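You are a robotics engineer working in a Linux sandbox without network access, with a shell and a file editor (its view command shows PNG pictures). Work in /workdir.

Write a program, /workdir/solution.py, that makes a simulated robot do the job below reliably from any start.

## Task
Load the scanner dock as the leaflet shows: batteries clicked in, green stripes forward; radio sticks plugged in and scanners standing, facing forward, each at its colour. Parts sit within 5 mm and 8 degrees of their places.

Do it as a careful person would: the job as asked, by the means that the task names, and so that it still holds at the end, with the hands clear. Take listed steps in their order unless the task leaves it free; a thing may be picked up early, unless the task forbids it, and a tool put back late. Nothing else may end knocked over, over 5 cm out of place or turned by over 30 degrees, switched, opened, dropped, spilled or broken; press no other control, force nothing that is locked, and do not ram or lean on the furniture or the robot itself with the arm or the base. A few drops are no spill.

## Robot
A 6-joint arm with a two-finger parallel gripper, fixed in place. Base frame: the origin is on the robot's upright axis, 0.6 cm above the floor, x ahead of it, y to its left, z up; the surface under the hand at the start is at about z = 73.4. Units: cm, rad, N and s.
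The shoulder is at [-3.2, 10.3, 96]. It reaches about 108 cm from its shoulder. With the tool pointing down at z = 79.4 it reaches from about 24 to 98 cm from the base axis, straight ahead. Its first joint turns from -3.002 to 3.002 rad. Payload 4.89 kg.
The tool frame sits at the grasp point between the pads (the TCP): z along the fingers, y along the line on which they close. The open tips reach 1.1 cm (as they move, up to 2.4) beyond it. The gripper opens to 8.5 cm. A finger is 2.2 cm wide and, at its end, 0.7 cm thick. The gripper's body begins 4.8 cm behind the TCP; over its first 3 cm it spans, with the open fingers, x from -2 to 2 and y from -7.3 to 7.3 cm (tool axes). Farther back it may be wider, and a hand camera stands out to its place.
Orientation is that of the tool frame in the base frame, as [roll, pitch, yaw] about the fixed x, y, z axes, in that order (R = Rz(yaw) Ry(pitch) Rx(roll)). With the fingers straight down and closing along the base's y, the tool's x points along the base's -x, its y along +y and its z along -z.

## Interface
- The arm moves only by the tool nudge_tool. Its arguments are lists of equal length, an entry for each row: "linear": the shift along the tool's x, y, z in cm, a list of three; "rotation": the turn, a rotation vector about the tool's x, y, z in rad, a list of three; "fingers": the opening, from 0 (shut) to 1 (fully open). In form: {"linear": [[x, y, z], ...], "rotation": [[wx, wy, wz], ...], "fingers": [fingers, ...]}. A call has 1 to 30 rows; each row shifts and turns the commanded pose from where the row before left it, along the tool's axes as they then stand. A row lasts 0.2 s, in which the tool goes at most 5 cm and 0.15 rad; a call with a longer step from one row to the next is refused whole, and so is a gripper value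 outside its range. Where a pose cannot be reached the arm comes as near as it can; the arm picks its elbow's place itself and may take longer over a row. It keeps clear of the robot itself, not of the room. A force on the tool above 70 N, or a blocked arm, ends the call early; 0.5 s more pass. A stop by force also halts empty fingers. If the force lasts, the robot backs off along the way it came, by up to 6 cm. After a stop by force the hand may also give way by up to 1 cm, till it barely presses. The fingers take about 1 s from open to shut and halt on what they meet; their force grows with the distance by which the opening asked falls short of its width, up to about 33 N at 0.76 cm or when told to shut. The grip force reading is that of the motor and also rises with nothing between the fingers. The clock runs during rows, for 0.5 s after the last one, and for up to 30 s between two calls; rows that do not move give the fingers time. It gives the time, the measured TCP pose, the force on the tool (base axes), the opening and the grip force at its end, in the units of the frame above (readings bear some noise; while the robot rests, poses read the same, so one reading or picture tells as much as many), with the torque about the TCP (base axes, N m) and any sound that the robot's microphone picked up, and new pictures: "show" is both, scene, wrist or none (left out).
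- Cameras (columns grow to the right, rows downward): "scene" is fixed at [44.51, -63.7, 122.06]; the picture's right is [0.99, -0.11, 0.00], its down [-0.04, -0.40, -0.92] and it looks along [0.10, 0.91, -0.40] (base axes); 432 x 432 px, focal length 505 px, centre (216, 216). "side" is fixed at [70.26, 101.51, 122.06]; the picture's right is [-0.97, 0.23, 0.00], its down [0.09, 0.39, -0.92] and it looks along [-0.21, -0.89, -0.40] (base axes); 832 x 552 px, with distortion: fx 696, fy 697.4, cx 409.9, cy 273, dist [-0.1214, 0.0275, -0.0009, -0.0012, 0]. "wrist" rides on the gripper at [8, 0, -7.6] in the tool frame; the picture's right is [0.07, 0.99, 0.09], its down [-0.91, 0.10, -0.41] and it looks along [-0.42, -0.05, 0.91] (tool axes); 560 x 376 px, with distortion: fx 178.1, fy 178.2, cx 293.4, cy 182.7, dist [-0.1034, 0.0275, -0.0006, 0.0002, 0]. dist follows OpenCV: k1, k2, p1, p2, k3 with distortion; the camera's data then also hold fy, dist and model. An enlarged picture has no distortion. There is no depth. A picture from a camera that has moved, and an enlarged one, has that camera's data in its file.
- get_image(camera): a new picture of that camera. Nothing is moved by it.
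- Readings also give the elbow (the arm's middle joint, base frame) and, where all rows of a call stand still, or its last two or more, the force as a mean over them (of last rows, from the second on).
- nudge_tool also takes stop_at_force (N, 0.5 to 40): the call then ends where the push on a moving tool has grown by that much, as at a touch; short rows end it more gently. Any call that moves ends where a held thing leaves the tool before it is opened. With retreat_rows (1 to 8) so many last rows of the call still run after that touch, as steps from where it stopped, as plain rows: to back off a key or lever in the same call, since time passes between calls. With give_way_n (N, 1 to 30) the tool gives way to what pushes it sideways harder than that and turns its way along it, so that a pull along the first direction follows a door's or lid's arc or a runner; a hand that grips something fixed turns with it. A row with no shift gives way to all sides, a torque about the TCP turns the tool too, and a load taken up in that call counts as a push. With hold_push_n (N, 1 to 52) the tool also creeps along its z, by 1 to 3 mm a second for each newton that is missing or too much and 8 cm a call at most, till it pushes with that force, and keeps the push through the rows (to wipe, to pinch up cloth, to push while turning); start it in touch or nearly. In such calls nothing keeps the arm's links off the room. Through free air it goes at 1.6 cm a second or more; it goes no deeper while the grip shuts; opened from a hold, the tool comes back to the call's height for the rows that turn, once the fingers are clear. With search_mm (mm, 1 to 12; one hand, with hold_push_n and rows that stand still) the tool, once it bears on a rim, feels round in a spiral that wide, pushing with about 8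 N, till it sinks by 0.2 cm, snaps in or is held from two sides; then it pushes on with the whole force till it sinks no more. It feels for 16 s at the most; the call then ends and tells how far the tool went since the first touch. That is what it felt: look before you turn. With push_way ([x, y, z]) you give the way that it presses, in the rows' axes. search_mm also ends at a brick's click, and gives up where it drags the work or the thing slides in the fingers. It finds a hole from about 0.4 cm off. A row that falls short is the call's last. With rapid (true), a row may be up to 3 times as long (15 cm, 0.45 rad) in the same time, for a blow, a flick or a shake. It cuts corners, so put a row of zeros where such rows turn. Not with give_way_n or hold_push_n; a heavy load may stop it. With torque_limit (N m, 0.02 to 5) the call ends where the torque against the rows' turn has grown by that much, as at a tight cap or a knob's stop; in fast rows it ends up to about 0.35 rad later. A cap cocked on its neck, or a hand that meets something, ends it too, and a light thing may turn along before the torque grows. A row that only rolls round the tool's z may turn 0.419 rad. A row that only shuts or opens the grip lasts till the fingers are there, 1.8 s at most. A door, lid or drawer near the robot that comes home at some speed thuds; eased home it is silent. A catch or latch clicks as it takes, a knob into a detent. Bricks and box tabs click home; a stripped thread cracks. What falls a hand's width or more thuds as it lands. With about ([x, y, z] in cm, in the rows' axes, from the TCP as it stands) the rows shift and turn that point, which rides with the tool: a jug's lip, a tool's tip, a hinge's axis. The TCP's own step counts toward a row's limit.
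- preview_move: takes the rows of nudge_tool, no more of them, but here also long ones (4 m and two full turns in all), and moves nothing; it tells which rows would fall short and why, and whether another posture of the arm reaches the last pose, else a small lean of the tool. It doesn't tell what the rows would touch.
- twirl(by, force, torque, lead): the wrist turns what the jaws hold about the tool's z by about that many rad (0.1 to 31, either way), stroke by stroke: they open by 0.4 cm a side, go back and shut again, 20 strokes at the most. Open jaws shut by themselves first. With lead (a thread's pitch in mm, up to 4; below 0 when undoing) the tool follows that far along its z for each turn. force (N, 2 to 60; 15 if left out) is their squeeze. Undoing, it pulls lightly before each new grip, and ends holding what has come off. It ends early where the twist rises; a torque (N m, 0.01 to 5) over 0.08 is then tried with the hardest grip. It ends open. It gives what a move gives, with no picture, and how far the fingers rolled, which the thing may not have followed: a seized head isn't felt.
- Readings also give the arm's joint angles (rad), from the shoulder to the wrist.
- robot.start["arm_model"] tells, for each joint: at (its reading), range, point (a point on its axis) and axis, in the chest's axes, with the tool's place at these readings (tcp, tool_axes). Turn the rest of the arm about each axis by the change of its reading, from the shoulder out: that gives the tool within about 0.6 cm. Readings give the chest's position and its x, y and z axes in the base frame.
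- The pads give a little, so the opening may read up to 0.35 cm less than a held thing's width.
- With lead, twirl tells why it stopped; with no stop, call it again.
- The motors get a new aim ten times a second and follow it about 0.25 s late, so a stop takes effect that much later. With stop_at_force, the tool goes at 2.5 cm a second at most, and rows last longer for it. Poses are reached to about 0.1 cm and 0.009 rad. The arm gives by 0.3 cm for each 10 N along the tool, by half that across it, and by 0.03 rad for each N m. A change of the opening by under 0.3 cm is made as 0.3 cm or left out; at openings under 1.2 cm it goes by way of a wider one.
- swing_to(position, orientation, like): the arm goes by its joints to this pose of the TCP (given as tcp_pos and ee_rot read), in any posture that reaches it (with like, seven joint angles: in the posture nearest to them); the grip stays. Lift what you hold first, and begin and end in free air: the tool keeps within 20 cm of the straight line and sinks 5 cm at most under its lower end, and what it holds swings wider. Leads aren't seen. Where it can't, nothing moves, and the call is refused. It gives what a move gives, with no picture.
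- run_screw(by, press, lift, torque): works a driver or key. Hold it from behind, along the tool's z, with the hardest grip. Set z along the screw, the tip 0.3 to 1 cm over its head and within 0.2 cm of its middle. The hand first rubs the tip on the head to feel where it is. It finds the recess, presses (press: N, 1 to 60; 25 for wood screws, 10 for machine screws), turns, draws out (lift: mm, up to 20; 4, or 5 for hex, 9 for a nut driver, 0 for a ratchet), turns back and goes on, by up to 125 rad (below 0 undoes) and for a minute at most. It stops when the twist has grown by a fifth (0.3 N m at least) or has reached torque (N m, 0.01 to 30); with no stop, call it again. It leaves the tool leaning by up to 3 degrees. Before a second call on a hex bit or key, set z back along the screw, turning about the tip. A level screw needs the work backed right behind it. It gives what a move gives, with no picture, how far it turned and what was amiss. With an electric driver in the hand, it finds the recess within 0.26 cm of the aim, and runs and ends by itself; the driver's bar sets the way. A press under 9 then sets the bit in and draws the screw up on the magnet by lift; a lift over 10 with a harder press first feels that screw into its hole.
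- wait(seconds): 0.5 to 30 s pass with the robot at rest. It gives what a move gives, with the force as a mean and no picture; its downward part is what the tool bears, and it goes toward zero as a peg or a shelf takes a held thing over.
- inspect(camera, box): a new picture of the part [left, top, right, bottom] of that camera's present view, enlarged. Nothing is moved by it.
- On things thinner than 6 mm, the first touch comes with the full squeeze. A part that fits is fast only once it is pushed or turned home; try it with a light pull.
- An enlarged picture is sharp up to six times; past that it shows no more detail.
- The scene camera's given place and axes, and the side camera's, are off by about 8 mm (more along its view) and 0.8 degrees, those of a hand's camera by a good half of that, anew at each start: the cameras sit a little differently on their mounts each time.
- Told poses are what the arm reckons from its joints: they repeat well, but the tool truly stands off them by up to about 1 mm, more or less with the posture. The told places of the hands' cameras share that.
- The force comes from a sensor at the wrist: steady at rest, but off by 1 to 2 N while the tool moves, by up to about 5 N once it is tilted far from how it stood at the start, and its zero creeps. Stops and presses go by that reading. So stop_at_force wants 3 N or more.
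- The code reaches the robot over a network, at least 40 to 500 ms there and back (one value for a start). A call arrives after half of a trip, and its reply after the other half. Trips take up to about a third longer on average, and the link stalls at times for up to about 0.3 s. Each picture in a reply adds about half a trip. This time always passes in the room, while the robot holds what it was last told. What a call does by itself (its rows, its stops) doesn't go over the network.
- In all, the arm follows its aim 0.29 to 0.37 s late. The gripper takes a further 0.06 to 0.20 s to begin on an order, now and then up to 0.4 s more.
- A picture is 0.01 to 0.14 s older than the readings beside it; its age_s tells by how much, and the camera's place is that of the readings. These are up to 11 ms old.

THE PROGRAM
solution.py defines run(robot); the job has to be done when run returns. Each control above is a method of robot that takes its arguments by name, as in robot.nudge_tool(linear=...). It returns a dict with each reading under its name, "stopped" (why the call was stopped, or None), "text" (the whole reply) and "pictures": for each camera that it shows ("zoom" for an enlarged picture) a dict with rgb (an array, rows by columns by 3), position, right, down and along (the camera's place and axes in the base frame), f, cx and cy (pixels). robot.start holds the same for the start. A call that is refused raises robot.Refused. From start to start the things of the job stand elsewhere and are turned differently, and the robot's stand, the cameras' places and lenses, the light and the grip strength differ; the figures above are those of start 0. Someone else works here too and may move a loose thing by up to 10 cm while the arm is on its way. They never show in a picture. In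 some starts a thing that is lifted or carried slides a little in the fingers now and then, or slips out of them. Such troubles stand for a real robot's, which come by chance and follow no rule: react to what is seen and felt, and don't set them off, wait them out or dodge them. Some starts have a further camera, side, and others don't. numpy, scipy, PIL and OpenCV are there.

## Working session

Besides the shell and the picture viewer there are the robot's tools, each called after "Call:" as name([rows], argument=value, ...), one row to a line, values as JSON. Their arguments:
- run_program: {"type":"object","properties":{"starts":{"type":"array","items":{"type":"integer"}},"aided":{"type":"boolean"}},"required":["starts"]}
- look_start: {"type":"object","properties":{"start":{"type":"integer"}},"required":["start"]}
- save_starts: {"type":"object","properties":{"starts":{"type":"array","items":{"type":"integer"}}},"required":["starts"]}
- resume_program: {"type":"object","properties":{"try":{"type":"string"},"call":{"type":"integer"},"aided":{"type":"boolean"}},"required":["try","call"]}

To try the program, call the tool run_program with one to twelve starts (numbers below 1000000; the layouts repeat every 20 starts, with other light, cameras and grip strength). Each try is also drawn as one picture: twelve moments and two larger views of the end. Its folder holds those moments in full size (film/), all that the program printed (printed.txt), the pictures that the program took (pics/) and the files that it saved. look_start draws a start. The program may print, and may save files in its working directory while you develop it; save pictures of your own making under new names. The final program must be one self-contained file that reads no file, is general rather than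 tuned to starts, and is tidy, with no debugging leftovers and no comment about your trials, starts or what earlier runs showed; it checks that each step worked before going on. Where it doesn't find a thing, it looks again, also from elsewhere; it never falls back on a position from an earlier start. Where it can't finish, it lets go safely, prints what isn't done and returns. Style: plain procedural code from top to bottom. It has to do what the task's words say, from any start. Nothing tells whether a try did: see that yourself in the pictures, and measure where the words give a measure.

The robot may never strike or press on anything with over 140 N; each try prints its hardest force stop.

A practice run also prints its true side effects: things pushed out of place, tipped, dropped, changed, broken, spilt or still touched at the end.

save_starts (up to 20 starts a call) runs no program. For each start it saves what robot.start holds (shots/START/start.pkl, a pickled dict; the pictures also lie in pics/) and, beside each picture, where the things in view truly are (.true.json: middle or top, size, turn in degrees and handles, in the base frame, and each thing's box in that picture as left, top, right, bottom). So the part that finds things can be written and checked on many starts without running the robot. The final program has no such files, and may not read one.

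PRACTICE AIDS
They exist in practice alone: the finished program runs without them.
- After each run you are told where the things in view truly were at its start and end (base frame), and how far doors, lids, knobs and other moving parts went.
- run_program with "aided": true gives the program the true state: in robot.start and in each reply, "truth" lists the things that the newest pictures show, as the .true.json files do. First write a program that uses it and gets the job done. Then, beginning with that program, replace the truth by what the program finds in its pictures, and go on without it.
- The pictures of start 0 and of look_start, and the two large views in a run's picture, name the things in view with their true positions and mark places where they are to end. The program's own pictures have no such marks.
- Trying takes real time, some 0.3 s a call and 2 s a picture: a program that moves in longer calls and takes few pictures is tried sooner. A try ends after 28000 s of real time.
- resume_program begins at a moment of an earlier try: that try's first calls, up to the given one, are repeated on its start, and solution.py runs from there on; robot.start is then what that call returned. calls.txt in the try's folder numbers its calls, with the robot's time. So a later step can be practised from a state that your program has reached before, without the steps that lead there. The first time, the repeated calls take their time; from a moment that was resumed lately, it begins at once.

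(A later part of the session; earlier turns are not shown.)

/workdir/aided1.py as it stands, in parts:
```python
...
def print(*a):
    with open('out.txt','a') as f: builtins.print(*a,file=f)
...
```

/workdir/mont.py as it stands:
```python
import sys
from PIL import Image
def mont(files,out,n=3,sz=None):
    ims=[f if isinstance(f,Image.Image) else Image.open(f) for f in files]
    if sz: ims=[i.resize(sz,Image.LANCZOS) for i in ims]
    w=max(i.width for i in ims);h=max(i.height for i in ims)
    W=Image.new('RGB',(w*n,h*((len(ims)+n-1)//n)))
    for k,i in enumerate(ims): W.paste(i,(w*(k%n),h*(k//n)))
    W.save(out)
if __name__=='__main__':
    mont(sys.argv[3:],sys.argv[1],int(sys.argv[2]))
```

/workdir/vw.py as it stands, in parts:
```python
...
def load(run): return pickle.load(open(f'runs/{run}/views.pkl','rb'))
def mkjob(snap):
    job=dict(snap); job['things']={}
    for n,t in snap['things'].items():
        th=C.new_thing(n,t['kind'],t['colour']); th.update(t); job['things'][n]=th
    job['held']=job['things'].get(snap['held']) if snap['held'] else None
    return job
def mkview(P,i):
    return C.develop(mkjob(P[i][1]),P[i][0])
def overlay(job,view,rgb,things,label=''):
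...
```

```bash
cd /workdir && echo == 4; grep -v "rows {'" runs/012_start4/out.txt | sed -n '/examine blue scanner/,$p' | head -9 | cut -c1-200; echo == 6; grep -E "find|calib|scanner" runs/012_start6/out.txt | head -14| cut -c1-200; echo == 15;  grep -E "find|calib|battery 1" runs/012_start15/out.txt | head -12 | cut -c1-200; sed -n '/examine blue scanner/,$p' runs/012_start15/out.txt | grep -E "examine|plan" | cut -c1-200
```

```text
== 4
 315.0 examine blue scanner True True pic47 sup[0.89, 0.89] [89.68 -1.65 83.29] yaw -92.2 tilt 0.5 ERR [-0.12  0.05 -0.11] yaw -0.2 truetilt 0 seat 48.18 0.825
 315.0    plan pitch 0 width 5.4 open 7.8 dock 0 [[6.1, -0.1, 0.0, 0.0], [22.0, 0.1, 0.0, 0.0]]
 335.6 examine blue scanner False True pic50 sup[0.86, 0.4, 0.4] [89.68 -1.65 83.29] yaw -92.2 tilt 0.5 ERR [ 0.68 -0.35 -0.41] yaw -0.2 truetilt 8 seat 48.18 0.825
 339.3 find holder True [0.59] pic51 sup[0.92] [91.55 -6.51 76.2 ] yaw -91.9 tilt 0.1 ERR [-0.05 -0.01 -0.3 ] yaw 0.1 truetilt 0
 345.4 examine blue scanner False True pic53 sup[0.36, 0.36] [89.76 -1.67 83.2 ] yaw -92.1 tilt 0.5 ERR [ 0.76 -0.37 -0.5 ] yaw -0.1 truetilt 8 seat 48.22 0.826
 350.1 examine blue scanner False True pic55 sup[0.35, 0.34] [89.76 -1.67 83.2 ] yaw -92.1 tilt 0.5 ERR [ 0.76 -0.37 -0.5 ] yaw -0.1 truetilt 8 seat 48.22 0.826
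 353.8 find holder True [0.57] pic56 sup[0.92] [91.58 -6.48 76.13] yaw -92.0 tilt 0.1 ERR [-0.02  0.02 -0.37] yaw 0.0 truetilt 0
 360.6 examine blue scanner False True pic58 sup[0.29, 0.32] [89.78 -1.64 83.13] yaw -92.2 tilt 0.5 ERR [ 0.78 -0.34 -0.57] yaw -0.2 truetilt 8 seat 48.26 0.825
 365.2 examine blue scanner False True pic60 sup[0.34, 0.36] [89.78 -1.64 83.13] yaw -92.2 tilt 0.5 ERR [ 0.78 -0.34 -0.57] yaw -0.2 truetilt 8 seat 48.26 0.825
== 6
   3.7 find dock False [0.3] pic0 sup[] 
   9.6 find dock True [0.8] pic1 sup[0.92] [ 64.82 -35.69  76.83] yaw 34.4 tilt 0.1 ERR [-0.18 -0.19  0.23] yaw 0.4 truetilt 0
  31.0 calib True pic6 sup[0.97, 0.97] [0.13 0.1  0.39] [ 0.0058 -0.      0.0036] [ 65.02 -35.56  76.58] yaw 34.2 tilt 0.1 ERR [ 0.02 -0.06 -0.02] yaw 0.2 truetilt 0
  37.2 find tray False [0.41, 0.11] pic7 sup[0.41] 
  37.2 find holder True [0.46, 0.41] pic7 sup[0.89] [ 88.22 -17.77  74.9 ] yaw 66.0 tilt 0.1
  44.6 find tray True [0.48, 0.81] pic8 sup[0.95] [ 41.71 -59.86  74.53] yaw -131.4 tilt 0.0 ERR [ 0.01  0.04 -0.07] yaw -0.4 truetilt 0
 310.1 examine yellow scanner False None pic46 sup[0.22, 0.22] [ 88.17 -23.    81.75] yaw 66.0 tilt 0.1 ERR [ 3.97 -1.8  -0.05] yaw -180.0 truetilt 0 seat 37.71 0.557
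 313.3 find holder True [0.45] pic47 sup[0.9] [ 88.13 -17.77  74.85] yaw 65.8 tilt 0.1 ERR [ 0.13 -0.07 -0.15] yaw 179.8 truetilt 0
 319.1 examine yellow scanner False None pic49 sup[0.21, 0.21] [ 88.05 -23.    81.7 ] yaw 65.8 tilt 0.1 ERR [ 3.85 -1.8  -0.1 ] yaw 179.8 truetilt 0 seat 37.63 0.552
 323.7 examine yellow scanner False None pic51 sup[0.21, 0.22] [ 88.05 -23.    81.7 ] yaw 65.8 tilt 0.1 ERR [ 3.85 -1.8  -0.1 ] yaw 179.8 truetilt 0 seat 37.63 0.552
 326.8 find holder True [0.44] pic52 sup[0.91] [ 88.17 -17.8   74.82] yaw 65.9 tilt 0.1 ERR [ 0.17 -0.1  -0.18] yaw 179.9 truetilt 0
 332.6 examine yellow scanner False None pic54 sup[0.22, 0.24] [ 88.1  -23.03  81.67] yaw 65.9 tilt 0.1 ERR [ 3.9  -1.83 -0.13] yaw 179.9 truetilt 0 seat 37.65 0.553
 336.8 examine yellow scanner False None pic56 sup[0.25, 0.25] [ 88.1  -23.03  81.67] yaw 65.9 tilt 0.1 ERR [ 3.9  -1.83 -0.13] yaw 179.9 truetilt 0 seat 37.65 0.553
 339.8 find holder True [0.43] pic57 sup[0.91] [ 88.17 -17.79  74.79] yaw 65.8 tilt 0.1 ERR [ 0.17 -0.09 -0.21] yaw 179.8 truetilt 0
== 15
   3.6 find dock False [0.18] pic0 sup[] 
  11.1 find dock False [None] pic1 sup[] 
  17.6 find dock True [0.74] pic2 sup[0.92] [ 77.15 -25.76  76.13] yaw 75.3 tilt 0.1 ERR [ 0.05 -0.06 -0.57] yaw -0.7 truetilt 0
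  37.9 calib True pic7 sup[0.96, 0.96] [-0.19  0.11 -0.29] [-0.004   0.0022  0.0015] [ 77.16 -25.75  76.64] yaw 75.3 tilt 0.1 ERR [ 0.06 -0.05 -0.06] yaw -0.7 truetilt 0
  43.8 find tray False [0.49, 0.38] pic8 sup[0.43] 
  43.8 find holder True [0.73, 0.47] pic8 sup[0.91] [100.37  -7.22  74.97] yaw -118.0 tilt 0.0
  53.6 find tray True [0.87, 0.41] pic9 sup[0.95] [ 60.14 -50.24  74.58] yaw -142.9 tilt 0.0 ERR [-0.06 -0.04 -0.12] yaw -0.9 truetilt 0
 174.2 examine battery 1 False None pic25 sup[0.89, 0.46] [ 66.26 -49.38  77.18] yaw -142.9 tilt 0.0 ERR [-0.04 -0.18 -0.12] yaw 179.1 truetilt 0 seat 31.14 2.475
 179.6 find tray True [0.9] pic26 sup[0.95] [ 60.16 -50.27  74.54] yaw -142.8 tilt 0.0 ERR [-0.04 -0.07 -0.16] yaw -0.8 truetilt 0
 194.2 examine battery 1 False None pic28 sup[0.86, 0.46] [ 66.27 -49.39  77.14] yaw -142.8 tilt 0.0 ERR [-0.03 -0.19 -0.16] yaw 179.2 truetilt 0 seat 31.16 2.476
 211.3 examine battery 1 False None pic30 sup[0.83, 0.43] [ 66.27 -49.39  77.14] yaw -142.8 tilt 0.0 ERR [-0.03 -0.19 -0.16] yaw 179.2 truetilt 0 seat 31.16 2.476
 216.8 find tray True [0.89] pic31 sup[0.95] [ 60.18 -50.25  74.5 ] yaw -142.8 tilt 0.0 ERR [-0.02 -0.05 -0.2 ] yaw -0.8 truetilt 0
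 493.4 examine blue scanner True True pic70 sup[0.79, 0.79] [ 96.12 -10.28  81.92] yaw -119.5 tilt 0.3 ERR [ 0.02  0.02 -0.08] yaw -0.5 truetilt 0 seat 19.99 2.882
 493.4    plan pitch -15 width 5.4 open 7.8 dock 12 [[6.1, 0.3, 0.1, 0.0], [25.2, -0.1, 0.0, 0.0]]
 527.8 examine blue scanner True True pic75 sup[0.75, 0.75] [ 76.1  -12.69  84.48] yaw -104.5 tilt 0.5 ERR [-0.    0.11 -0.12] yaw -0.5 truetilt 0 seat 0.10 3.138
 527.8    plan pitch 0 width 5.4 open 7.8 dock 12 [[18.2, -0.1, 0.0, 0.0], [18.2, -0.1, 0.0, 0.0]]
 576.1 examine blue scanner True True pic85 sup[0.74, 0.73] [ 76.05 -12.6   84.46] yaw -105.1 tilt 0.7 ERR [-0.05  0.1  -0.14] yaw -0.1 truetilt 0 seat 0.17 3.134
 576.1    plan pitch 0 width 5.4 open 7.8 dock 12 [[18.2, -0.1, 0.0, 0.0], [18.2, -0.1, 0.0, 0.0]]
 603.9 examine blue scanner True True pic90 sup[0.72, 0.72] [ 75.98 -12.63  84.48] yaw -104.7 tilt 0.6 ERR [-0.02  0.07 -0.12] yaw -0.7 truetilt 0 seat 0.20 3.141
 603.9    plan pitch 0 width 5.4 open 7.8 dock 12 [[18.2, -0.1, 0.0, 0.0], [18.2, -0.1, 0.0, 0.0]]
 631.0 examine blue scanner True True pic95 sup[0.76, 0.76] [ 76.07 -12.67  84.45] yaw -104.7 tilt 0.7 ERR [-0.03  0.03 -0.15] yaw -0.7 truetilt 0 seat 0.13 3.141
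 631.0    plan pitch 0 width 5.4 open 7.8 dock 12 [[18.2, -0.1, 0.0, 0.0], [18.2, -0.1, 0.0, 0.0]]
 658.0 examine blue scanner True True pic100 sup[0.67, 0.67] [ 76.07 -12.64  84.46] yaw -104.6 tilt 0.9 ERR [-0.03  0.06 -0.14] yaw -0.6 truetilt 0 seat 0.19 3.139
 658.0    plan pitch 0 width 5.4 open 7.8 dock 12 [[18.0, -0.1, 0.0, 0.0], [18.2, -0.1, 0.0, 0.0]]
 710.4 examine yellow scanner True True pic110 sup[0.88, 0.88] [100.66  -1.74  81.91] yaw -118.1 tilt 0.8 ERR [ 0.06  0.06 -0.09] yaw -0.1 truetilt 0 seat 46.30 2.907
 710.4    plan pitch -15 width 5.4 open 7.8 dock 0 [[2.1, 0.3, 0.1, 0.0], [6.2, 2.8, 0.1, 0.0]]
 763.9 examine yellow scanner True True pic116 sup[0.78, 0.78] [ 74.09 -37.83  84.46] yaw 75.2 tilt 1.5 ERR [ 0.09 -0.03 -0.14] yaw -0.8 truetilt 2 seat 0.07 0.026
```

```bash
cd /workdir && python - <<'EOF'
from vw import *
ims=[]
for run,idx in (('012_start4',[(49,51),(50,51)]),('012_start6',[(7,8),(47,48)]),('012_start15',[(24,26),(25,26)])):
    P=load(run)
    for i,j in idx:
        job=mkjob(P[j][1]); ims.append(overlay(job,mkview(P,i),P[i][0]['rgb'],job['things'].values(),run+' '+str(i)))
mont(ims,'v.png',3)
EOF
```

```text
(no output)
```

View /workdir/v.png

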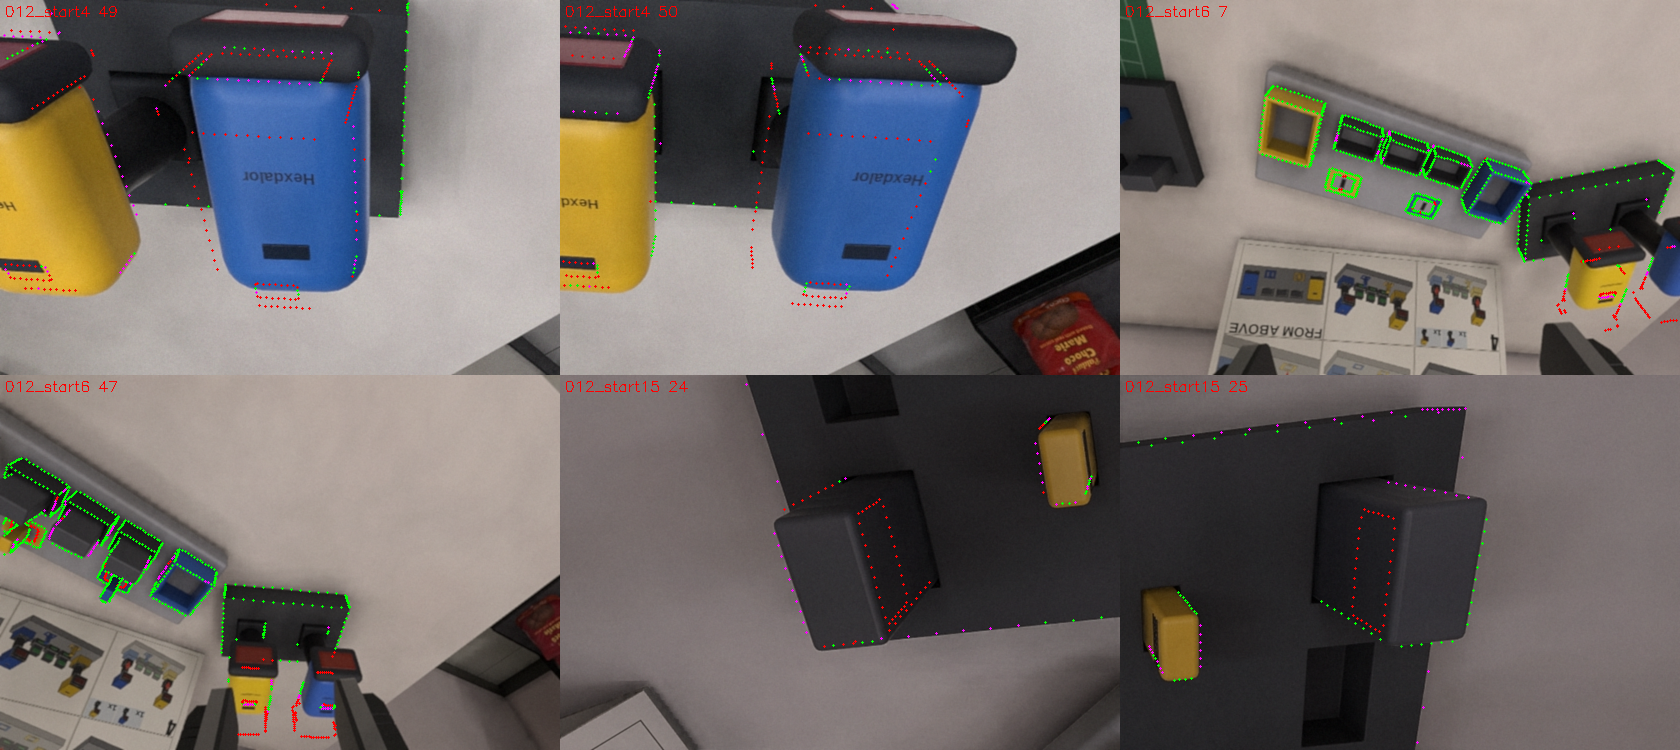

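```bash
cd /workdir && for f in runs/006_start4 runs/007_start12 runs/007_start18; do echo == $f; grep -n -E "tilt|left the tool" $f/out.txt | cut -c1-230; done; grep -B1 "left the tool" runs/012_start4/out.txt | cut -c1-300; python - <<'EOF'
import json,glob,numpy as np
for s in range(20):
    T={}
    for f in glob.glob(f'shots/{s}/pics/*.true.json'):
        d=json.load(open(f)); d=d if isinstance(d,list) else d.get('things',d)
        for t in d: T[t['name']]=t
    out=[]
    for n in ('scanner dock','battery holder','scanner holder'):
        if n in T:
            c=np.array(T[n]['centre']); b=np.degrees(np.arctan2(c[1]-10.3,c[0]+3.2)-np.arcsin(0)); 
            out.append('%s r%.0f b%.0f rel%.0f'%(n[-6:],np.hypot(c[0],c[1]),np.degrees(np.arctan2(c[1],c[0])),(T[n]['yaw']+90-np.degrees(np.arctan2(c[1],c[0]))+180)%360-180))
    print(s,out)
EOF
```

```text
== runs/006_start4
1:scanner battery0 tilt 0
2:{'name': 'scanner dock leaflet', 'centre': [84.8, -48.8, 88.1], 'size': [42.0, 19.3, 26.5], 'yaw': -134.0, 'tilt': 0, 'foot_top_z': [74.8, 101.4]}
9:scanner battery1 tilt 0
10:   ! 47.1 [50.03, -54.95, 87.03] [-0.3, 0.1, -0.3] 0.0 | ['stopped in row 4: the held thing left the tool; the commanded pose is now the measured one']
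12:   LOST {'name': 'scanner battery', 'centre': [50.0, -54.9, 78.7], 'size': [3.6, 2.0, 6.6], 'yaw': -138.0, 'tilt': 0, 'foot_top_z': [75.4, 82.0], 'c': array([ 50. , -54.9,  78.7]), 'a': np.float64(-2.4085543677521746)}
13:scanner battery2 tilt 0
20:yellow radio stick tilt 0
28:blue radio stick tilt 0
36:blue stocktake scanner tilt 0
41:yellow stocktake scanner tilt 0
== runs/007_start12
1:{'name': 'scanner dock leaflet', 'centre': [87.9, 16.8, 86.3], 'size': [42.0, 19.3, 26.5], 'yaw': -96.0, 'tilt': 0, 'foot_top_z': [73.0, 99.5]}
2:scanner battery0 tilt 0
10:scanner battery1 tilt 0
18:scanner battery2 tilt 0
26:yellow radio stick tilt 0
34:blue radio stick tilt 0
41:blue stocktake scanner tilt 0
46:yellow stocktake scanner tilt 0
47:   ! 177.0 [64.28, 48.18, 93.37] [-0.2, 0.2, 0.1] 4.11 | ['stopped in row 4: the held thing left the tool; the commanded pose is now the measured one']
49:   LOST {'name': 'yellow stocktake scanner', 'centre': [64.2, 48.2, 81.6], 'size': [5.6, 9.3, 15.9], 'yaw': -113.0, 'tilt': 0, 'foot_top_z': [73.6, 89.5], 'c': array([64.2, 48.2, 81.6]), 'a': np.float64(-1.9722220547535925)}
== runs/007_start18
1:scanner battery0 tilt 0
2:{'name': 'scanner dock leaflet', 'centre': [89.6, 22.2, 87.3], 'size': [42.0, 19.3, 26.5], 'yaw': -92.0, 'tilt': 0, 'foot_top_z': [74.1, 100.6]}
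10:scanner battery1 tilt 0
11:   ! 45.0 [65.83, -0.74, 86.31] [-0.7, -0.1, 0.2] 0.0 | ['stopped in row 4: the held thing left the tool; the commanded pose is now the measured one']
13:   LOST {'name': 'scanner battery', 'centre': [65.7, -0.6, 78.0], 'size': [3.6, 2.0, 6.6], 'yaw': -95.0, 'tilt': 0, 'foot_top_z': [74.7, 81.3], 'c': array([65.7, -0.6, 78. ]), 'a': np.float64(-1.6580627893946132)}
14:scanner battery2 tilt 0
22:yellow radio stick tilt 0
30:blue radio stick tilt 0
38:blue stocktake scanner tilt 0
43:yellow stocktake scanner tilt -0.2
0 ['r dock r69 b16 rel173', 'holder r82 b37 rel-41']
1 ['r dock r68 b-29 rel-98', 'holder r67 b-53 rel-17']
2 ['r dock r76 b-20 rel-14', 'holder r71 b-44 rel18']
3 ['r dock r70 b11 rel1', 'holder r71 b-14 rel21']
4 ['r dock r76 b-23 rel-27', 'holder r92 b-4 rel2']
5 ['r dock r70 b31 rel-38', 'holder r62 b7 rel-2']
6 ['r dock r74 b-29 rel153', 'holder r73 b-55 rel14']
7 ['r dock r69 b-31 rel-20']
8 ['r dock r80 b-25 rel-11']
9 ['r dock r84 b-24 rel-11']
10 ['r dock r70 b26 rel-43']
11 ['r dock r78 b-34 rel1', 'holder r75 b-57 rel21']
12 ['r dock r68 b10 rel-11', 'holder r63 b-15 rel16']
13 ['r dock r72 b-16 rel-28', 'holder r66 b-41 rel-1']
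14 ['r dock r83 b-19 rel-13']
15 ['r dock r81 b-18 rel-176', 'holder r78 b-40 rel-12']
16 ['r dock r69 b20 rel-57']
17 ['r dock r80 b-34 rel-10', 'holder r75 b-54 rel-5']
18 ['r dock r72 b25 rel-23', 'holder r63 b-0 rel-5']
19 ['r dock r74 b-20 rel65', 'holder r70 b-50 rel10']
```

Call:
save_starts(starts=[35,55,24])

```text
shots/35: start.pkl, pics/000_scene.true.json, pics/000_wrist.true.json, pics/000_side.true.json
shots/55: start.pkl, pics/000_scene.true.json, pics/000_wrist.true.json, pics/000_side.true.json
shots/24: start.pkl, pics/000_scene.true.json, pics/000_wrist.true.json, pics/000_side.true.json
```

```bash
cd /workdir && python - <<'EOF'
import json,glob,numpy as np
for s in (15,35,55,4,24):
    T={}
    for f in glob.glob(f'shots/{s}/pics/*.true.json'):
        d=json.load(open(f)); d=d if isinstance(d,list) else d.get('things',d)
        for t in d: T[t['name']+str(t['centre'])]=t
    print(s,[(t['name'].replace('scanner ','').replace('stocktake','')[:9],*t['centre'],t['yaw']) for k,t in sorted(T.items())])
EOF
grep -E " 32[0-9]\.[0-9]" runs/012_start4/calls.txt; python - <<'EOF'
import glob,os
print(sorted(os.listdir('/workdir/runs/012_start4/film')))
EOF
```

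```text
15 [('battery h', 60.2, -50.2, 74.7, -142.0), ('blue radi', 55.6, -49.9, 76.5, 38.0), ('blue  sca', 96.1, -10.3, 82.0, -119.0), ('battery', 57.7, -55.8, 77.3, -144.0), ('battery', 62.0, -52.5, 77.3, -142.0), ('battery', 66.3, -49.2, 77.3, 38.0), ('dock', 77.1, -25.7, 76.7, 76.0), ('yellow ra', 61.1, -45.6, 76.5, 38.0), ('yellow  s', 100.6, -1.8, 82.0, -118.0)]
35 [('blue radi', 55.6, -49.9, 78.0, 38.0), ('blue  sca', 96.1, -10.3, 83.5, -119.0), ('battery', 57.7, -55.8, 78.9, -144.0), ('battery', 62.0, -52.5, 78.9, -142.0), ('battery', 66.3, -49.2, 78.9, 38.0), ('dock', 77.1, -25.7, 78.3, 76.0), ('yellow ra', 61.1, -45.6, 78.0, 38.0), ('yellow  s', 100.6, -1.8, 83.5, -118.0)]
55 [('blue radi', 55.6, -49.9, 76.9, 38.0), ('blue  sca', 96.1, -10.3, 82.4, -119.0), ('battery', 57.7, -55.8, 77.8, -144.0), ('battery', 62.0, -52.5, 77.8, -142.0), ('battery', 66.3, -49.2, 77.8, 38.0), ('dock', 77.1, -25.7, 77.2, 76.0), ('yellow ra', 61.1, -45.6, 76.9, 38.0), ('yellow  s', 100.6, -1.8, 82.4, -118.0)]
4 [('blue radi', 43.4, -52.8, 77.9, 43.0), ('blue  sca', 89.8, -1.7, 83.4, -92.0), ('battery', 46.0, -58.5, 78.7, 42.0), ('battery', 50.0, -54.9, 78.7, -138.0), ('battery', 54.0, -51.3, 78.7, 42.0), ('dock', 70.2, -30.0, 78.1, -140.0), ('holder', 91.6, -6.5, 76.5, -92.0), ('yellow ra', 48.6, -48.1, 77.9, 43.0), ('yellow  s', 89.4, -11.3, 83.4, -92.0)]
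24 [('blue radi', 43.4, -52.8, 77.2, 43.0), ('blue  sca', 89.8, -1.6, 82.7, -92.0), ('battery', 46.1, -58.5, 78.0, 42.0), ('battery', 50.1, -54.9, 78.0, -138.0), ('battery', 54.0, -51.3, 78.0, 42.0), ('dock', 70.2, -30.0, 77.4, -140.0), ('holder', 91.6, -6.5, 75.8, -92.0), ('yellow ra', 48.6, -48.1, 77.2, 44.0), ('yellow  s', 89.4, -11.2, 82.7, -92.0)]
201 320.3 s nudge_tool
202 320.5 s inspect
203 323.5 s nudge_tool
204 326.1 s nudge_tool
205 328.1 s nudge_tool
206 329.9 s nudge_tool
['00_0s.png', '01_24s.png', '02_53s.png', '03_71s.png', '04_97s.png', '05_130s.png', '06_163s.png', '07_203s.png', '08_253s.png', '09_299s.png', '10_372s.png', '11_438s.png']
```

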